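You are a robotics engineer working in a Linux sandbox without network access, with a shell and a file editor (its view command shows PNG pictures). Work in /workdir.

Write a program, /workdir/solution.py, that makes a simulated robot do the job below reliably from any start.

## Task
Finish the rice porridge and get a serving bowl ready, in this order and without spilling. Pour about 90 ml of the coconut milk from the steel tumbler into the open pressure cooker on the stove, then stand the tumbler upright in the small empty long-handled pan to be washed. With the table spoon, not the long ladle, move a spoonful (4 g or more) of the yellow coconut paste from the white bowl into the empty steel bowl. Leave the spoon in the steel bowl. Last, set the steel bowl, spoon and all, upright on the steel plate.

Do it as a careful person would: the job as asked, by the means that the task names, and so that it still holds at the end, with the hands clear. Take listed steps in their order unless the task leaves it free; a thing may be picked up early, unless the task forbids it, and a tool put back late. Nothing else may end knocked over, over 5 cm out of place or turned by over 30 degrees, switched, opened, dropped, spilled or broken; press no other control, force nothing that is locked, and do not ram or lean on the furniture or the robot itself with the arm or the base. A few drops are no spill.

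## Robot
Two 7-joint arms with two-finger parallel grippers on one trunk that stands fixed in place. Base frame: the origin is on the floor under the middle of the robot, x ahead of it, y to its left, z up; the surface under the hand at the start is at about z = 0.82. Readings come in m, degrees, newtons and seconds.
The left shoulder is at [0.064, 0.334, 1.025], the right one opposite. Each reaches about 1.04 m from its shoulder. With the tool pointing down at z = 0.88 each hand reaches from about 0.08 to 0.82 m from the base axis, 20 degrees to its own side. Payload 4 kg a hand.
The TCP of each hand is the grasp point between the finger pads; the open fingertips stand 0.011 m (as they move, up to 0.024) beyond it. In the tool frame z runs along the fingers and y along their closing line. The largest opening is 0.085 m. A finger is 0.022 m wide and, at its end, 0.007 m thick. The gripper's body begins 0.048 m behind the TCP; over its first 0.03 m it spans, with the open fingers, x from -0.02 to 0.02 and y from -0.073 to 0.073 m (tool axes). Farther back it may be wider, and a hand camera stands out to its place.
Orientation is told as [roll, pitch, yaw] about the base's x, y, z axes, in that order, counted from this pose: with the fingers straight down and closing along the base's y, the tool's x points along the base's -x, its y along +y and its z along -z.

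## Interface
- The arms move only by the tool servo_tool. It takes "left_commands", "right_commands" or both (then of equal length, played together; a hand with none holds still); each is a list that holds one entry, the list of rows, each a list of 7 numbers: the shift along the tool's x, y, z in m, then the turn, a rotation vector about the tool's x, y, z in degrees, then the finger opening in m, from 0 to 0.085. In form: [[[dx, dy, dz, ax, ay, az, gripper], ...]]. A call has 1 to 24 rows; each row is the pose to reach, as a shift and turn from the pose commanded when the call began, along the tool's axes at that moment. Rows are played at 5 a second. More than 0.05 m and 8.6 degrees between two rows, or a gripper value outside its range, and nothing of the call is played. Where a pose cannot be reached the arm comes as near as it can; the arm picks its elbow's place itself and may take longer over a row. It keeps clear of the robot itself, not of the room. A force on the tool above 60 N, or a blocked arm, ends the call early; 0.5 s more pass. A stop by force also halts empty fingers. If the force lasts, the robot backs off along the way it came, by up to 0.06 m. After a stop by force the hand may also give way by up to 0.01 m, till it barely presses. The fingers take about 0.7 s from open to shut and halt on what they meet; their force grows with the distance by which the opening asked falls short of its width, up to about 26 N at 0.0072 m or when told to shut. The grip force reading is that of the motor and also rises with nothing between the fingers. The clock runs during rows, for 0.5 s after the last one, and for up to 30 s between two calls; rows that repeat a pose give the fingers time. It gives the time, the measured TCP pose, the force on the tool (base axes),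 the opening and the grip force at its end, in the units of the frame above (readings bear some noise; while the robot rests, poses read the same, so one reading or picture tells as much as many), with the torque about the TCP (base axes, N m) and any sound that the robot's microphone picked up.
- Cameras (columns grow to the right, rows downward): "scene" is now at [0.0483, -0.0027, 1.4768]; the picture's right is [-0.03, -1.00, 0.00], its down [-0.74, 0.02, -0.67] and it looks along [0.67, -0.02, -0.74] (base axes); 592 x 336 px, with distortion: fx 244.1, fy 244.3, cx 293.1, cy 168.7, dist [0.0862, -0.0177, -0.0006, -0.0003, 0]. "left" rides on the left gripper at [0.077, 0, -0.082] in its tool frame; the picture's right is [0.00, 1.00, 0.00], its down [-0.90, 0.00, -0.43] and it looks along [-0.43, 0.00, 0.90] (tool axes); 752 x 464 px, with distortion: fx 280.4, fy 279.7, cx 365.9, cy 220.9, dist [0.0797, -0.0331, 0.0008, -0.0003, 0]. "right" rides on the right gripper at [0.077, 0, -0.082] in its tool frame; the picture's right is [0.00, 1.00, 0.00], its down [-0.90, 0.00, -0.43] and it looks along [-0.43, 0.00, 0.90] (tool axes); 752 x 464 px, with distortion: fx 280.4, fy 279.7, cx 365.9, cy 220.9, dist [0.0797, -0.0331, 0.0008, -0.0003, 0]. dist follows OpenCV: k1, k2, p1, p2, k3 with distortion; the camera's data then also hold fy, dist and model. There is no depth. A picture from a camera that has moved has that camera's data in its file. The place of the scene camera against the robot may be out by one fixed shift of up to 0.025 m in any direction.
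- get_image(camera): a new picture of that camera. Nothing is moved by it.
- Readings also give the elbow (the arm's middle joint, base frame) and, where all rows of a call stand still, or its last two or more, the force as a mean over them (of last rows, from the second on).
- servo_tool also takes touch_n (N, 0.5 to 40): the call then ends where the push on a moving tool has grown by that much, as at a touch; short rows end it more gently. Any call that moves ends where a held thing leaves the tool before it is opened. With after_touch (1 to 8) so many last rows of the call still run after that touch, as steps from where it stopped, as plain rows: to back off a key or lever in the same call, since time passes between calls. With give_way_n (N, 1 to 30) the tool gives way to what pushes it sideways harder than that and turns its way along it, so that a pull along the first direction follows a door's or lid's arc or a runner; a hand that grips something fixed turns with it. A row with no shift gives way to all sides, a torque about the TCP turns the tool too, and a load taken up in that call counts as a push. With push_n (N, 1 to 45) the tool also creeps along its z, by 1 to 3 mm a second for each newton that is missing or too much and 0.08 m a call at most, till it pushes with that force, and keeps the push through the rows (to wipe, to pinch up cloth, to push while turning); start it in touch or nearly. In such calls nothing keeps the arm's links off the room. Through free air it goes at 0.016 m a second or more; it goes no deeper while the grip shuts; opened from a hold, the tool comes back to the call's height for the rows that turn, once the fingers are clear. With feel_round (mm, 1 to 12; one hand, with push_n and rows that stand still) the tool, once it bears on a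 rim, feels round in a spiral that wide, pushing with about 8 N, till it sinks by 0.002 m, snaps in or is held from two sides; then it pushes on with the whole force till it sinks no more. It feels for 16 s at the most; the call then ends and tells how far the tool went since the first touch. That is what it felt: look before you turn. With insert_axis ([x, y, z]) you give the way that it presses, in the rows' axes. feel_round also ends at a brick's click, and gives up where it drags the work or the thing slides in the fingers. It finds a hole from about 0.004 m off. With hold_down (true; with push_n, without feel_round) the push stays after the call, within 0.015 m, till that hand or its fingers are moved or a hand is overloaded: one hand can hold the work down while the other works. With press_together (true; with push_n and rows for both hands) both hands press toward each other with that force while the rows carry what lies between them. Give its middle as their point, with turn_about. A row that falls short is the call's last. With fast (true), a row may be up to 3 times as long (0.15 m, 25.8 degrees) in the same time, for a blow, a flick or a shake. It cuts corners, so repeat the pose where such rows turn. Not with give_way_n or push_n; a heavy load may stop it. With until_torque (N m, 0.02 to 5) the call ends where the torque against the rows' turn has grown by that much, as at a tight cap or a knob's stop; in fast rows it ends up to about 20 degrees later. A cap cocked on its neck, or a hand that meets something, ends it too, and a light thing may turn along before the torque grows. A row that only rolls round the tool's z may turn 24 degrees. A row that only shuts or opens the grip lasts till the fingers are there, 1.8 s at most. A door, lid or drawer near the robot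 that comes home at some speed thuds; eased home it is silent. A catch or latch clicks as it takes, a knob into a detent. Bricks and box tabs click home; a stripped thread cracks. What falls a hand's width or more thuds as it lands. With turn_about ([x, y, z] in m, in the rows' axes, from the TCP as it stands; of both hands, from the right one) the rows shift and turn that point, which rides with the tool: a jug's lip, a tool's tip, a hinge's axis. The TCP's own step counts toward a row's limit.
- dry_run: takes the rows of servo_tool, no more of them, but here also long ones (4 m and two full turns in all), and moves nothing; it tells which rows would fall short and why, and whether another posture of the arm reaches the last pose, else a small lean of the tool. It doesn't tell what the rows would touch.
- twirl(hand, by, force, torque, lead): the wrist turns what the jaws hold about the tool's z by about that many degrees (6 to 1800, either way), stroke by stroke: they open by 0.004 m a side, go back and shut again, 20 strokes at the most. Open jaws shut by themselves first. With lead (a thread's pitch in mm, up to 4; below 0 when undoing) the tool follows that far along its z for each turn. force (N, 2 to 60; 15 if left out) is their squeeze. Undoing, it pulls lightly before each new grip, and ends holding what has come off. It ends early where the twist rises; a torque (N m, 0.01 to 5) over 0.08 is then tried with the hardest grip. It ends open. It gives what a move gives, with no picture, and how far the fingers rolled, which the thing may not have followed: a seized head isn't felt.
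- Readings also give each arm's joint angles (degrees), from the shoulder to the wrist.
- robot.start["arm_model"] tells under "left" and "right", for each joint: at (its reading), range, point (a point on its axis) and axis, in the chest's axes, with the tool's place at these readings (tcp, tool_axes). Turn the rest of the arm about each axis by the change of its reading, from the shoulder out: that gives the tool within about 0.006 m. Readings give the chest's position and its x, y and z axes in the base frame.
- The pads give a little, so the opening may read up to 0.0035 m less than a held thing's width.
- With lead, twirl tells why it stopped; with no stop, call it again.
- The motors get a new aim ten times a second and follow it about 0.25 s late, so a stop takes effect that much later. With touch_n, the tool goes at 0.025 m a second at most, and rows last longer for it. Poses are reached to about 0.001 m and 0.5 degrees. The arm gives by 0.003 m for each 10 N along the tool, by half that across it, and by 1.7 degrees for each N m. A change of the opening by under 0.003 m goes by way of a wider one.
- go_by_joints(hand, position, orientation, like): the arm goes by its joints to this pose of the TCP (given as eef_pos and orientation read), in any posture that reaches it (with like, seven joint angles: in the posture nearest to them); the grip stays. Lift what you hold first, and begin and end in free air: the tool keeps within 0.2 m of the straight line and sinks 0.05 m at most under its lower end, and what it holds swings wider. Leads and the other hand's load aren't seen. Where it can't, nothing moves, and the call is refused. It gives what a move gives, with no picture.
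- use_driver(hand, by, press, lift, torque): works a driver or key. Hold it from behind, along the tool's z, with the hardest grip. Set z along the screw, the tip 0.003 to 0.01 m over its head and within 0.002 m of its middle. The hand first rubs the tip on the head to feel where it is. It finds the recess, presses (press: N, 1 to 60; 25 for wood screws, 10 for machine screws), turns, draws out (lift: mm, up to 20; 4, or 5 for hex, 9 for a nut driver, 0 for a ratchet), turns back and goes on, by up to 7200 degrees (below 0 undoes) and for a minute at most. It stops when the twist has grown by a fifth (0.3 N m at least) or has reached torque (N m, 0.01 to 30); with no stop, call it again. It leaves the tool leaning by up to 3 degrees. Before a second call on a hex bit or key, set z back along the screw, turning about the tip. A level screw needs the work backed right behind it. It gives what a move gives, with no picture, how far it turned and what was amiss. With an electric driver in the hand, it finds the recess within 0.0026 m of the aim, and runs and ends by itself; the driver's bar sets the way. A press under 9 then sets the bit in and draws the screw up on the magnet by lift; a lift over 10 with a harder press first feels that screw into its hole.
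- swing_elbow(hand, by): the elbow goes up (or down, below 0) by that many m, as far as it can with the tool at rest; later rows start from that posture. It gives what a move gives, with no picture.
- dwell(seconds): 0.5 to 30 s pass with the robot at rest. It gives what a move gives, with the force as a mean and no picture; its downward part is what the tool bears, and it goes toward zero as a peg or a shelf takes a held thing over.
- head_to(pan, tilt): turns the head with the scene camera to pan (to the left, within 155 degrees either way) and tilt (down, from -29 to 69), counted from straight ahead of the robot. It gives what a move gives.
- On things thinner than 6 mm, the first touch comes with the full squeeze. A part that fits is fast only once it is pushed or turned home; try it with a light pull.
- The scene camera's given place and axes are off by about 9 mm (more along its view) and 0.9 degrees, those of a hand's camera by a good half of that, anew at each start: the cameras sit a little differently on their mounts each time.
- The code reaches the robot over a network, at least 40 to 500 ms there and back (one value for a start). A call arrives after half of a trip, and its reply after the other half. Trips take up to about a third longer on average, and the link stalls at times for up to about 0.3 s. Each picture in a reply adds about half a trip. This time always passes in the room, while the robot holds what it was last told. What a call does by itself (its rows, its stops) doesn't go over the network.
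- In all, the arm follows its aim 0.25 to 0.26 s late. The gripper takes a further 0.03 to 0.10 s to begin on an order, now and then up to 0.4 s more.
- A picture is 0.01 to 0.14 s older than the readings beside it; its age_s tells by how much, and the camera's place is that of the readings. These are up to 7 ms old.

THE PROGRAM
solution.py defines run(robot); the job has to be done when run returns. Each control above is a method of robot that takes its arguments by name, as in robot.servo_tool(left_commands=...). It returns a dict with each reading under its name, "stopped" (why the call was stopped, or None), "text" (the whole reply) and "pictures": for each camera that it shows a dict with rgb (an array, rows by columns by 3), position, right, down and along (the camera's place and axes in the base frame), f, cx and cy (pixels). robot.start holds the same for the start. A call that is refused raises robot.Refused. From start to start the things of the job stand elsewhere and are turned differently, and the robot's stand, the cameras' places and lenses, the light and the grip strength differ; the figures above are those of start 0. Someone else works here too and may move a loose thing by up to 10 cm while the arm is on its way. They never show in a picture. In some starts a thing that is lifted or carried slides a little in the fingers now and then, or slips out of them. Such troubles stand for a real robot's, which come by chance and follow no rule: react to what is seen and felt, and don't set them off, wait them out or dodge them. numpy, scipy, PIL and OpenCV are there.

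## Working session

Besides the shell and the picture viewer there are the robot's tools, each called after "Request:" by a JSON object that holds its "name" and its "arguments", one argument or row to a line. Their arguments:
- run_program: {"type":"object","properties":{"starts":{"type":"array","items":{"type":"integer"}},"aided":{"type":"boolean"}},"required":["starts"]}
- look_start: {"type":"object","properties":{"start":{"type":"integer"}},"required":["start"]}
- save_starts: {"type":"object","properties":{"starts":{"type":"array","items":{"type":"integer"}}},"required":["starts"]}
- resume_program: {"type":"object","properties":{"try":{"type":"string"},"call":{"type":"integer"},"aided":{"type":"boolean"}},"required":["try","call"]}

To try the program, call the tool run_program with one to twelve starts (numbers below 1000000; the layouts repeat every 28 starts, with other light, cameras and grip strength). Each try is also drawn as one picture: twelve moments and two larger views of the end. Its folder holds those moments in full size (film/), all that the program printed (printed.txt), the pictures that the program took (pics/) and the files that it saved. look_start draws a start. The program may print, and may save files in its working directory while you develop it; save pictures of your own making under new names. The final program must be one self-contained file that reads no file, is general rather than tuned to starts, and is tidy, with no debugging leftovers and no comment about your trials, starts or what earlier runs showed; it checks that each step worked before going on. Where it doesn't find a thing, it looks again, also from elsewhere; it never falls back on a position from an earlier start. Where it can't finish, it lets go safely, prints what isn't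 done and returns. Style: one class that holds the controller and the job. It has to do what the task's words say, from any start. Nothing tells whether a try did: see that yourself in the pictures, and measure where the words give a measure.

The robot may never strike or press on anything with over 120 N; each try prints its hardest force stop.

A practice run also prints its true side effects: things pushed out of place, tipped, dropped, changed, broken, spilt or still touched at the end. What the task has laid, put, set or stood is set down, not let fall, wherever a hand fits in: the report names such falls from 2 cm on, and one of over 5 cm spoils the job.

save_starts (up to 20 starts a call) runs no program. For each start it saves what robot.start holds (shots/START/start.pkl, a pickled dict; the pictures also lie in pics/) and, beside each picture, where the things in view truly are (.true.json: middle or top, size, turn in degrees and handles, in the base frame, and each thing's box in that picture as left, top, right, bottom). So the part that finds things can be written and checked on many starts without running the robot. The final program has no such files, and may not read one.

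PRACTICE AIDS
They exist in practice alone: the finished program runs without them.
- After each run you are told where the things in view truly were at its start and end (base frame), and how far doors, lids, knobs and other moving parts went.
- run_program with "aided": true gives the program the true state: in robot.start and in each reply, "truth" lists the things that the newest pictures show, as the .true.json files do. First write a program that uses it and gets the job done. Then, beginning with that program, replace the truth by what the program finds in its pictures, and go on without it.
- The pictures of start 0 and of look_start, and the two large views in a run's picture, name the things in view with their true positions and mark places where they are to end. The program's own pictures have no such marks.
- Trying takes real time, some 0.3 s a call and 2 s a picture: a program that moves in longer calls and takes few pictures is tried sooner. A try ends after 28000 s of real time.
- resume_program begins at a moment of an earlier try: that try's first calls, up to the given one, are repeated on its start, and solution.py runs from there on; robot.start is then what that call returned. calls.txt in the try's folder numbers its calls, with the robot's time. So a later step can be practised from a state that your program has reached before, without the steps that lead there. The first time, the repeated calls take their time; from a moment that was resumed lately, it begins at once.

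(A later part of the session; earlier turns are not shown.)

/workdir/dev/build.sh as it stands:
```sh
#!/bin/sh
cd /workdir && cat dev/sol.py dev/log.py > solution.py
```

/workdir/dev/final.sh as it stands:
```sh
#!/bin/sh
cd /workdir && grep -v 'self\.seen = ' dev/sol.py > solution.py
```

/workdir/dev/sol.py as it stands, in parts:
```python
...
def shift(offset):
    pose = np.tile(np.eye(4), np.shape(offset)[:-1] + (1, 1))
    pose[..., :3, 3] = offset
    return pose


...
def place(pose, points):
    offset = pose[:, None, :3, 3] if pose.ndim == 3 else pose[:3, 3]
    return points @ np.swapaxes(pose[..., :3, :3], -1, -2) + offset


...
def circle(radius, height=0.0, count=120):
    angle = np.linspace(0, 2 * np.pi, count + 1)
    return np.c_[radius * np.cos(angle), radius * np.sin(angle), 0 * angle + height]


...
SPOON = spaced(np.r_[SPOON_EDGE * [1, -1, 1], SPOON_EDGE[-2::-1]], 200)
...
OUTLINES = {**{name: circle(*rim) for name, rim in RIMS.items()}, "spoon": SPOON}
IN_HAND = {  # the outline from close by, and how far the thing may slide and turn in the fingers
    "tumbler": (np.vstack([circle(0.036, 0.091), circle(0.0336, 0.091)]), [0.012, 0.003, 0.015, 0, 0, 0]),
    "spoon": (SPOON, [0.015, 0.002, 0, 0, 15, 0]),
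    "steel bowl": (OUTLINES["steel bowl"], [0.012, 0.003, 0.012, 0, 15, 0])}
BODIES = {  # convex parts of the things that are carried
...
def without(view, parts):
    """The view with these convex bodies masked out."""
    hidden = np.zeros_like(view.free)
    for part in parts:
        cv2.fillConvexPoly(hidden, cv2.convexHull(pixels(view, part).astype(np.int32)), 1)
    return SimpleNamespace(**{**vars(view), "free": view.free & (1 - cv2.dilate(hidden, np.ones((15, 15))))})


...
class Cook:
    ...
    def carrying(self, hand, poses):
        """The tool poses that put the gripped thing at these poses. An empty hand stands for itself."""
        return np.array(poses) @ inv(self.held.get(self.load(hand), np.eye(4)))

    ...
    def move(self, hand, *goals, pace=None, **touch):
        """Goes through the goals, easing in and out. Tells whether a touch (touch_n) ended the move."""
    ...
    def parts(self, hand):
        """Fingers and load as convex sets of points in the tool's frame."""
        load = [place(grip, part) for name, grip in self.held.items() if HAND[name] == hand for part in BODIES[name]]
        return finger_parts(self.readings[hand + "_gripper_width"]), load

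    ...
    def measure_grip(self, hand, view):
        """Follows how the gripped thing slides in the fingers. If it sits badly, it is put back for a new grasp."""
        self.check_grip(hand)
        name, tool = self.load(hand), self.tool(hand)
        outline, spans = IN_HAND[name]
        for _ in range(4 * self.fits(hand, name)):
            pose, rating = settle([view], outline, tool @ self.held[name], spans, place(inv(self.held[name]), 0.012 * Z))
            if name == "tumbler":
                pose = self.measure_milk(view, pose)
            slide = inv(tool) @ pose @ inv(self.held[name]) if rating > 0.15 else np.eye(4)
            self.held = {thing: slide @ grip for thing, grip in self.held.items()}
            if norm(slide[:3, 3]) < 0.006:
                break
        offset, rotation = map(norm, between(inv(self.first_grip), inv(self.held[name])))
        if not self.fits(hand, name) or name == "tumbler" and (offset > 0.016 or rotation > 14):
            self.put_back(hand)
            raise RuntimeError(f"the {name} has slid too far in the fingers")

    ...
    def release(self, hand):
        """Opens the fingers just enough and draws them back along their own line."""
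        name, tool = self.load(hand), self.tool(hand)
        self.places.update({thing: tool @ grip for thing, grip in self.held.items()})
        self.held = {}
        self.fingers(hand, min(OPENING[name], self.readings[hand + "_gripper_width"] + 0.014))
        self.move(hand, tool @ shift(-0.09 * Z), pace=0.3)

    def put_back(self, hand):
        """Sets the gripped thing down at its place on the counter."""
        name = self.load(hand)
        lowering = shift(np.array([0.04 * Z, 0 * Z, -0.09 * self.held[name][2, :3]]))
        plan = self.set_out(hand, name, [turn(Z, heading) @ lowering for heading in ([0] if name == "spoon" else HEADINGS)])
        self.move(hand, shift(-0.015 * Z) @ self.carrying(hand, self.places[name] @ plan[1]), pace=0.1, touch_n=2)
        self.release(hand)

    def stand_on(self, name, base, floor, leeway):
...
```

```bash
cd /workdir && python3 - <<'EOF'
s=open('dev/sol.py').read()
def rep(a,b):
    global s
    assert s.count(a)==1,(a,s.count(a)); s=s.replace(a,b)
rep('''IN_HAND = {  # the outline from close by, and how far the thing may slide and turn in the fingers
    "tumbler": (np.vstack([circle(0.036, 0.091), circle(0.0336, 0.091)]), [0.012, 0.003, 0.015, 0, 0, 0]),
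    "spoon": (SPOON, [0.015, 0.002, 0, 0, 15, 0]),
    "steel bowl": (OUTLINES["steel bowl"], [0.012, 0.003, 0.012, 0, 15, 0])}''',
'''IN_HAND = {  # the outline from close by, how far the thing may slide and turn in the fingers, and the least rating
    "tumbler": (np.vstack([circle(0.036, 0.091), circle(0.0336, 0.091)]), [0.012, 0.003, 0.015, 0, 0, 0], 0.15),
    "spoon": (SPOON, [0.015, 0.002, 0, 0, 15, 0], 0.15),
    "steel bowl": (OUTLINES["steel bowl"], [0.012, 0.003, 0.012, 12, 12, 0], 0.22)}''')
rep('''        outline, spans = IN_HAND[name]
''','''        outline, spans, least = IN_HAND[name]
        if name == "steel bowl":  # much of its rim lies behind the fingers
            view = without(view, [place(tool, part) for part in self.parts(hand)[0]])
''')
rep("if rating > 0.15 else np.eye(4)","if rating > least else np.eye(4)")
rep('''        self.move(hand, shift(-0.015 * Z) @ self.carrying(hand, self.places[name] @ plan[1]), pace=0.1, touch_n=2)
        self.release(hand)
''','''        stand = self.places[name] @ plan[1]
        self.move(hand, shift(-0.015 * Z) @ self.carrying(hand, stand), pace=0.1, touch_n=2)
        self.release(hand)
        self.places[name] = stand
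''')
open('dev/sol.py','w').write(s)
EOF
diff dev/sol.py dev/sol_v7.py; cat dev/inject3.py; cat dev/kk.sh; sh dev/build.sh
```

```text
186,189c186,189
< IN_HAND = {  # the outline from close by, how far the thing may slide and turn in the fingers, and the least rating
<     "tumbler": (np.vstack([circle(0.036, 0.091), circle(0.0336, 0.091)]), [0.012, 0.003, 0.015, 0, 0, 0], 0.15),
<     "spoon": (SPOON, [0.015, 0.002, 0, 0, 15, 0], 0.15),
<     "steel bowl": (OUTLINES["steel bowl"], [0.012, 0.003, 0.012, 12, 12, 0], 0.22)}
---
> IN_HAND = {  # the outline from close by, and how far the thing may slide and turn in the fingers
>     "tumbler": (np.vstack([circle(0.036, 0.091), circle(0.0336, 0.091)]), [0.012, 0.003, 0.015, 0, 0, 0]),
>     "spoon": (SPOON, [0.015, 0.002, 0, 0, 15, 0]),
>     "steel bowl": (OUTLINES["steel bowl"], [0.012, 0.003, 0.012, 0, 15, 0])}
580,582c580
<         outline, spans, least = IN_HAND[name]
<         if name == "steel bowl":  # much of its rim lies behind the fingers
<             view = without(view, [place(tool, part) for part in self.parts(hand)[0]])
---
>         outline, spans = IN_HAND[name]
587c585
<             slide = inv(tool) @ pose @ inv(self.held[name]) if rating > least else np.eye(4)
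---
>             slide = inv(tool) @ pose @ inv(self.held[name]) if rating > 0.15 else np.eye(4)
854,855c852
<         stand = self.places[name] @ plan[1]
<         self.move(hand, shift(-0.015 * Z) @ self.carrying(hand, stand), pace=0.1, touch_n=2)
---
>         self.move(hand, shift(-0.015 * Z) @ self.carrying(hand, self.places[name] @ plan[1]), pace=0.1, touch_n=2)
857d853
<         self.places[name] = stand


# ---- experiment: no milk; the steel bowl is let fall on the rim of another thing, to try the recovery code
class Inj(Dev):
    todo=True
    def pour_milk(s): pass
    def stand_tumbler(s): pass
    def approach(s,hand,name,plans,looks=1):
        if name=='plate' and s.todo:
            s.todo=False; r=np.random.default_rng(int(abs(s.robot.start['left_joint angles'][0]*10)+abs(s.robot.start['right_joint angles'][1]*100)))
            base=r.choice(['white bowl']*5+['plate']); d=r.uniform(*{'white bowl':(0.062,0.1),'plate':(0.0,0.02)}[base]); h=RIMS[base][1]+r.uniform(0.04,0.055)
            other='plate' if base!='plate' else 'steel bowl'
            w=(s.places['steel bowl']-s.places[base])[:3,3]; w=place(turn(Z,r.uniform(-25,25)),w/norm(w))
            keep=s.places[base]; s.places['x']=shift(keep[:3,3]+d*w); RIMS['x']=(0.01,0.0)
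            print('experiment: drop by the %s, %.3f aside, %.3f high'%(base,d,h))
            s.set_out(hand,'x',[turn(Z,a)@shift(np.array([(h+0.02)*Z,h*Z])) for a in HEADINGS]); del s.places['x']
            s.move(hand,shift(-0.02*Z)@s.tool(hand)); s.look(hand)
            s.fingers(hand,0.03); s.call('dwell',seconds=1)
            H=s.held; s.held={}; s.move(hand,shift(0.05*Z)@s.tool(hand)); s.held=H
            s.fingers(hand,0.0); s.check_grip(hand)
        return super().approach(hand,name,plans,looks)
def run(robot):
    c=Inj(robot)
    try: c.work()
    finally: pickle.dump(_P,open('pics.pkl','wb'))
#!/bin/sh
cd /workdir; m=$(( ($1+$2)/2 ))
OMP_NUM_THREADS=1 python3 dev/ksim.py $1 $m > out/k0.txt & OMP_NUM_THREADS=1 python3 dev/ksim.py $m $2 > out/k1.txt; wait
cat out/k0.txt out/k1.txt > out/k.txt
python3 - <<'P'
import re,numpy as np
L=[l.split('#')[0] for l in open('/workdir/out/k.txt')]
V=np.array([[float(x) for x in re.match(r'(\d+) elbow (\S+) q2 (\S+) room (\S+) no (\d+) near (\S+)',l).groups()] for l in L])
print(len(L),'fail',sum('FAIL' in l for l in L),'trouble',sum('Trouble' in l for l in L),'elbow<1.1',(V[:,1]<1.1).sum(),'q2<-20',(V[:,2]<-20).sum(),'room<6',(V[:,3]<6).sum(),'no>0',(V[:,4]>0).sum(),'near>1.5',(V[:,5]>1.5).sum())
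for l,v in zip(L,V):
    if 'Trouble' in l or v[1]<1.1 or v[4]>2 or v[5]>1.5: print(l[:110])
P
```

Request:
{"name": "run_program", "arguments": {
  "starts": [1026,1018,1024,1017],
  "aided": true
}}

```text
start 1026: the program ran to its end; ended at 295 s after 148 calls; force stops 0; side effects: none; picture: runs/037_start1026/film.png
truly, at the start (base frame, m): tumbler of coconut milk middle [0.464, 0.041, 0.866], turned -8.0 degrees; pressure cooker middle [0.843, 0.008, 1.003], turned -90.0 degrees; milk pan middle [0.587, -0.355, 0.869], turned -90.0 degrees; spoon middle [0.369, 0.032, 0.829], turned -96.0 degrees; white bowl of coconut paste middle [0.512, 0.216, 0.85], turned 163.0 degrees; steel bowl middle [0.347, 0.406, 0.845], turned -119.0 degrees; steel plate top [0.374, -0.23, 0.821], turned -96.0 degrees; steel plate middle [0.374, -0.23, 0.83], turned -96.0 degrees; ladle middle [0.368, -0.677, 0.825], turned -89.0 degrees; right burner knob middle [0.716, -0.341, 0.873], turned to 0.0 degrees (shut 0.0, open 180.0)
truly, at the end (base frame, m): tumbler of coconut milk middle [0.589, -0.279, 0.871], turned -155.0 degrees; pressure cooker middle [0.843, 0.008, 1.003], turned -90.0 degrees; milk pan middle [0.587, -0.355, 0.869], turned -90.0 degrees; spoon middle [0.328, -0.207, 0.869], turned -24.0 degrees; white bowl of coconut paste middle [0.512, 0.216, 0.85], turned 163.0 degrees; steel bowl middle [0.375, -0.227, 0.849], turned -75.0 degrees; steel plate top [0.374, -0.23, 0.821], turned -96.0 degrees; ladle middle [0.368, -0.677, 0.825], turned -89.0 degrees; onion middle [0.48, -0.93, 0.859], turned -90.0 degrees; top left drawer unit drawer middle [0.514, 0.737, 0.708], slid to 0.0 (shut 0.0, open 0.475); right burner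 knob middle [0.716, -0.341, 0.873], turned to 0.0 degrees (shut 0.0, open 180.0); garlic bulb middle [0.51, -1.0, 0.846], turned -50.0 degrees
truly, parts that move: right burner knob turns from 0 (shut) to 180 (open) degrees: 0 at the start, 0 to 0 on the way, 0 at the end; top left drawer unit drawer slides from 0 (shut) to 475 (open) mm: 0 at the start, 0 to 0 on the way, 0 at the end; left burner knob turns from 0 (shut) to 180 (open) degrees: 0 at the start, 0 to 0 on the way, 0 at the end; lighter button slides from 0 (shut) to 14 (open) mm: -0 at the start, -0 to -0 on the way, -0 at the end; right pot cupboard door turns from 0 (shut) to 108 (open) degrees: 0 at the start, 0 to 0 on the way, 0 at the end; left pot cupboard door turns from 0 (shut) to 108 (open) degrees: 0 at the start, 0 to 0 on the way, 0 at the end; second left drawer unit drawer slides from 0 (shut) to 475 (open) mm: 0 at the start, 0 to 0 on the way, 0 at the end
Poured 93 ml of coconut milk.
Moved about 12 g of coconut paste.
The job is done.

start 1018: the program ran to its end; ended at 306 s after 148 calls; force stops 0; side effects: none; picture: runs/037_start1018/film.png
truly, at the start (base frame, m): tumbler of coconut milk middle [0.695, 0.021, 0.866], turned -100.0 degrees; pressure cooker middle [0.893, -0.042, 1.003], turned -90.0 degrees; milk pan middle [0.499, -0.421, 0.869], turned -166.0 degrees; spoon middle [0.35, 0.249, 0.829], turned 80.0 degrees; white bowl of coconut paste middle [0.393, 0.003, 0.85], turned -175.0 degrees; steel bowl middle [0.571, 0.25, 0.845], turned 119.0 degrees; steel plate top [0.45, -0.19, 0.821], turned -90.0 degrees; steel plate middle [0.45, -0.19, 0.83], turned -90.0 degrees
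truly, at the end (base frame, m): tumbler of coconut milk middle [0.574, -0.406, 0.871], turned 164.0 degrees; pressure cooker middle [0.893, -0.042, 1.003], turned -90.0 degrees; milk pan middle [0.499, -0.421, 0.869], turned -166.0 degrees; spoon middle [0.394, -0.185, 0.87], turned -9.0 degrees; white bowl of coconut paste middle [0.393, 0.003, 0.85], turned -174.0 degrees; steel bowl middle [0.448, -0.192, 0.849], turned 70.0 degrees; steel plate top [0.45, -0.19, 0.821], turned -90.0 degrees; ladle middle [0.418, -0.727, 0.825], turned -89.0 degrees; top left drawer unit drawer middle [0.564, 0.687, 0.708], slid to 0.0 (shut 0.0, open 0.475); onion middle [0.53, -0.98, 0.859], turned -90.0 degrees; right burner knob middle [0.766, -0.391, 0.873], turned to 0.0 degrees (shut 0.0, open 180.0)
truly, parts that move: top left drawer unit drawer slides from 0 (shut) to 475 (open) mm: 0 at the start, 0 to 0 on the way, 0 at the end; right burner knob turns from 0 (shut) to 180 (open) degrees: 0 at the start, 0 to 0 on the way, 0 at the end; left burner knob turns from 0 (shut) to 180 (open) degrees: 0 at the start, 0 to 0 on the way, 0 at the end; lighter button slides from 0 (shut) to 14 (open) mm: -0 at the start, -0 to -0 on the way, -0 at the end; left pot cupboard door turns from 0 (shut) to 108 (open) degrees: 0 at the start, 0 to 0 on the way, 0 at the end; right pot cupboard door turns from 0 (shut) to 108 (open) degrees: 0 at the start, 0 to 0 on the way, 0 at the end
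Poured 93 ml of coconut milk.
Moved about 13 g of coconut paste.
The job is done.

start 1024: the program ran to its end; ended at 399 s after 185 calls; force stops 0; side effects: none; picture: runs/037_start1024/film.png
truly, at the start (base frame, m): tumbler of coconut milk middle [0.629, -0.083, 0.866], turned -116.0 degrees; pressure cooker middle [0.893, -0.042, 1.003], turned -90.0 degrees; milk pan middle [0.619, -0.522, 0.869], turned -125.0 degrees; spoon middle [0.387, 0.114, 0.829], turned 86.0 degrees; white bowl of coconut paste middle [0.59, 0.05, 0.85], turned -90.0 degrees; steel bowl middle [0.52, 0.442, 0.845], turned 166.0 degrees; steel plate top [0.403, -0.158, 0.821], turned 89.0 degrees; steel plate middle [0.403, -0.158, 0.83], turned 89.0 degrees
truly, at the end (base frame, m): tumbler of coconut milk middle [0.666, -0.462, 0.871], turned 78.0 degrees; pressure cooker middle [0.893, -0.042, 1.003], turned -90.0 degrees; milk pan middle [0.619, -0.522, 0.869], turned -125.0 degrees; spoon middle [0.36, -0.121, 0.871], turned -53.0 degrees; white bowl of coconut paste middle [0.589, 0.05, 0.85], turned -90.0 degrees; steel bowl middle [0.402, -0.161, 0.849], turned 158.0 degrees; steel plate top [0.403, -0.158, 0.821], turned 89.0 degrees; ladle middle [0.418, -0.727, 0.825], turned -89.0 degrees; top left drawer unit drawer middle [0.564, 0.687, 0.708], slid to 0.0 (shut 0.0, open 0.475); onion middle [0.53, -0.98, 0.859], turned -90.0 degrees; right burner knob middle [0.766, -0.391, 0.873], turned to 0.0 degrees (shut 0.0, open 180.0)
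truly, parts that move: top left drawer unit drawer slides from 0 (shut) to 475 (open) mm: 0 at the start, 0 to 0 on the way, 0 at the end; right burner knob turns from 0 (shut) to 180 (open) degrees: 0 at the start, 0 to 0 on the way, 0 at the end; lighter button slides from 0 (shut) to 14 (open) mm: -0 at the start, -0 to -0 on the way, -0 at the end; left burner knob turns from 0 (shut) to 180 (open) degrees: 0 at the start, 0 to 0 on the way, 0 at the end; left pot cupboard door turns from 0 (shut) to 108 (open) degrees: 0 at the start, 0 to 0 on the way, 0 at the end; right pot cupboard door turns from 0 (shut) to 108 (open) degrees: 0 at the start, 0 to 0 on the way, 0 at the end; second left drawer unit drawer slides from 0 (shut) to 475 (open) mm: 0 at the start, 0 to 0 on the way, 0 at the end
Poured 89 ml of coconut milk.
Trouble: the spoon has slipped out of the fingers.
Moved about 11 g of coconut paste.
The job is done.

start 1017: the program ran to its end; ended at 309 s after 175 calls; force stops 0; side effects: none; picture: runs/037_start1017/film.png
truly, at the start (base frame, m): tumbler of coconut milk middle [0.512, -0.047, 0.866], turned -5.0 degrees; pressure cooker middle [0.843, 0.058, 1.003], turned -90.0 degrees; milk pan middle [0.587, -0.305, 0.869], turned -90.0 degrees; spoon middle [0.386, 0.061, 0.829], turned 106.0 degrees; white bowl of coconut paste middle [0.472, 0.26, 0.85], turned 117.0 degrees; steel bowl middle [0.464, 0.491, 0.845], turned -127.0 degrees; steel plate top [0.382, -0.284, 0.821], turned -97.0 degrees; steel plate middle [0.382, -0.284, 0.83], turned -97.0 degrees; ladle middle [0.368, -0.627, 0.825], turned -89.0 degrees; right burner knob middle [0.716, -0.291, 0.873], turned to 0.0 degrees (shut 0.0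, open 180.0)
truly, at the end (base frame, m): tumbler of coconut milk middle [0.593, -0.228, 0.871], turned -136.0 degrees; pressure cooker middle [0.843, 0.058, 1.003], turned -90.0 degrees; milk pan middle [0.587, -0.305, 0.869], turned -90.0 degrees; spoon middle [0.356, -0.243, 0.868], turned -67.0 degrees; white bowl of coconut paste middle [0.472, 0.26, 0.85], turned 117.0 degrees; steel bowl middle [0.377, -0.287, 0.849], turned 54.0 degrees; steel plate top [0.382, -0.284, 0.821], turned -97.0 degrees; ladle middle [0.368, -0.627, 0.825], turned -89.0 degrees; onion middle [0.48, -0.88, 0.859], turned -90.0 degrees; garlic bulb middle [0.51, -0.95, 0.846], turned -50.0 degrees; ginger root middle [0.41, -0.94, 0.834], turned -10.0 degrees; top left drawer unit drawer middle [0.514, 0.787, 0.708], slid to 0.0 (shut 0.0, open 0.475)
truly, parts that move: right burner knob turns from 0 (shut) to 180 (open) degrees: 0 at the start, 0 to 0 on the way, 0 at the end; top left drawer unit drawer slides from 0 (shut) to 475 (open) mm: 0 at the start, 0 to 0 on the way, 0 at the end; left burner knob turns from 0 (shut) to 180 (open) degrees: 0 at the start, 0 to 0 on the way, 0 at the end; lighter button slides from 0 (shut) to 14 (open) mm: -0 at the start, -0 to -0 on the way, -0 at the end; right pot cupboard door turns from 0 (shut) to 108 (open) degrees: 0 at the start, 0 to 0 on the way, 0 at the end; second left drawer unit drawer slides from 0 (shut) to 475 (open) mm: 0 at the start, 0 to 0 on the way, 0 at the end; left store cupboard door turns from 0 (shut) to 108 (open) degrees: 0 at the start, 0 to 0 on the way, 0 at the end
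Poured 90 ml of coconut milk.
Moved about 12 g of coconut paste.
The job is done.
```

```bash
cd /workdir && for s in 1026 1018 1024 1017; do echo == $s; grep -h 'grip steel bowl\|TROUBLE\|spot steel bowl 2' runs/037_start$s/log.txt | cut -c1-170; done; cmp solution.py dev/final_v7.py; tail -3 solution.py; ls runs | tail -3
```

```text
== 1026
   grip steel bowl [ 1.853 -3.734 -1.417] [-1.5  2.1  0. ] w 0.0027  err [-1.682 -2.027 -2.254] tilt 1/3
   grip steel bowl [ 0.686 -1.264 -2.705] [ 0.9 -0.9 -0. ] w 0.0027  err [-0.641 -3.407 -1.801] tilt 2/1
   spot steel bowl 2 0.015 False 0.31 [ 0.373 -0.228] 0 err [-1.532 -1.191] yaw -75
   spot steel bowl 2 0.015 True 0.31 [ 0.375 -0.229] -30 err [ 0.188 -2.331] yaw -75
== 1018
   grip steel bowl [2.4  1.35 3.6 ] [ 0. -0. -0.] w 0.0059  err [-1.186  3.016  2.553] tilt 1/0
   grip steel bowl [-0.   -0.45 -0.9 ] [0. 0. 0.] w 0.0059  err [0.757 1.631 1.854] tilt 1/0
   spot steel bowl 2 0.015 True 0.41 [ 0.448 -0.194] -20 err [ 0.222 -2.362] yaw 70
== 1024
218 TROUBLE the spoon has slipped out of the fingers call 94 [(0.0, [38.5, 32.8, 1.1, 89.5, 9.9, 50.2, -53.3]), (0.0785, [-35.7, 28.7, -2.6, 55.8, 1.3, 85.5, -1.7])]
   grip steel bowl [-0.417 -2.567 -0.742] [-2.4  0.6  0. ] w 0.0032  err [-1.665 -2.019 -3.359] tilt 2/3
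   grip steel bowl [ 3.14  3.7  -8.44] [ 3.3 -6.9  0. ] w 0.0032  err [1.335 2.524 0.224] tilt 6/7
   spot steel bowl 2 0.015 False 0.32 [ 0.4   -0.161] 0 err [-2.483 -0.025] yaw 158
   spot steel bowl 2 0.015 True 0.32 [ 0.401 -0.16 ] -70 err [-0.843  1.445] yaw 158
   spot steel bowl 2 0.13 False 0.36 [ 0.403 -0.16 ] 0 err [1.157 1.445] yaw 158
   spot steel bowl 2 0.015 True 0.36 [ 0.402 -0.16 ] -70 err [-0.073  1.235] yaw 158
== 1017
   grip steel bowl [ 4.969  6.193 -2.573] [3.6   2.699 0.049] w 0.0049  err [-4.576  2.671 -6.071] tilt 2/5
   grip steel bowl [-1.173 -1.561  1.018] [-0.9 -1.5  0. ] w 0.0032  err [ 2.926  0.487 -4.437] tilt 4/2
   spot steel bowl 2 0.015 True 0.39 [ 0.378 -0.286] -80 err [1.435 1.047] yaw 54
   spot steel bowl 2 0.13 True 0.37 [ 0.378 -0.287] -80 err [ 1.295 -0.223] yaw 54
solution.py dev/final_v7.py differ: byte 8685, line 186
    c=Dev(robot)
    try: c.work()
    finally: pickle.dump(_P,open('pics.pkl','wb'))
037_start1018
037_start1024
037_start1026
```

```bash
cd /workdir && cp dev/sol.py dev/sol_v8.py && sh dev/final.sh && cp solution.py dev/final_v8.py && python3 -m py_compile solution.py && diff solution.py dev/final_v7.py | grep -c '^[<>]'; grep -n 'self.seen\|pickle\|open(' solution.py; python3 -m pyflakes solution.py 2>&1 | head; wc -l solution.py
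```

```text
18
python3.13: No module named pyflakes
1062 solution.py
```

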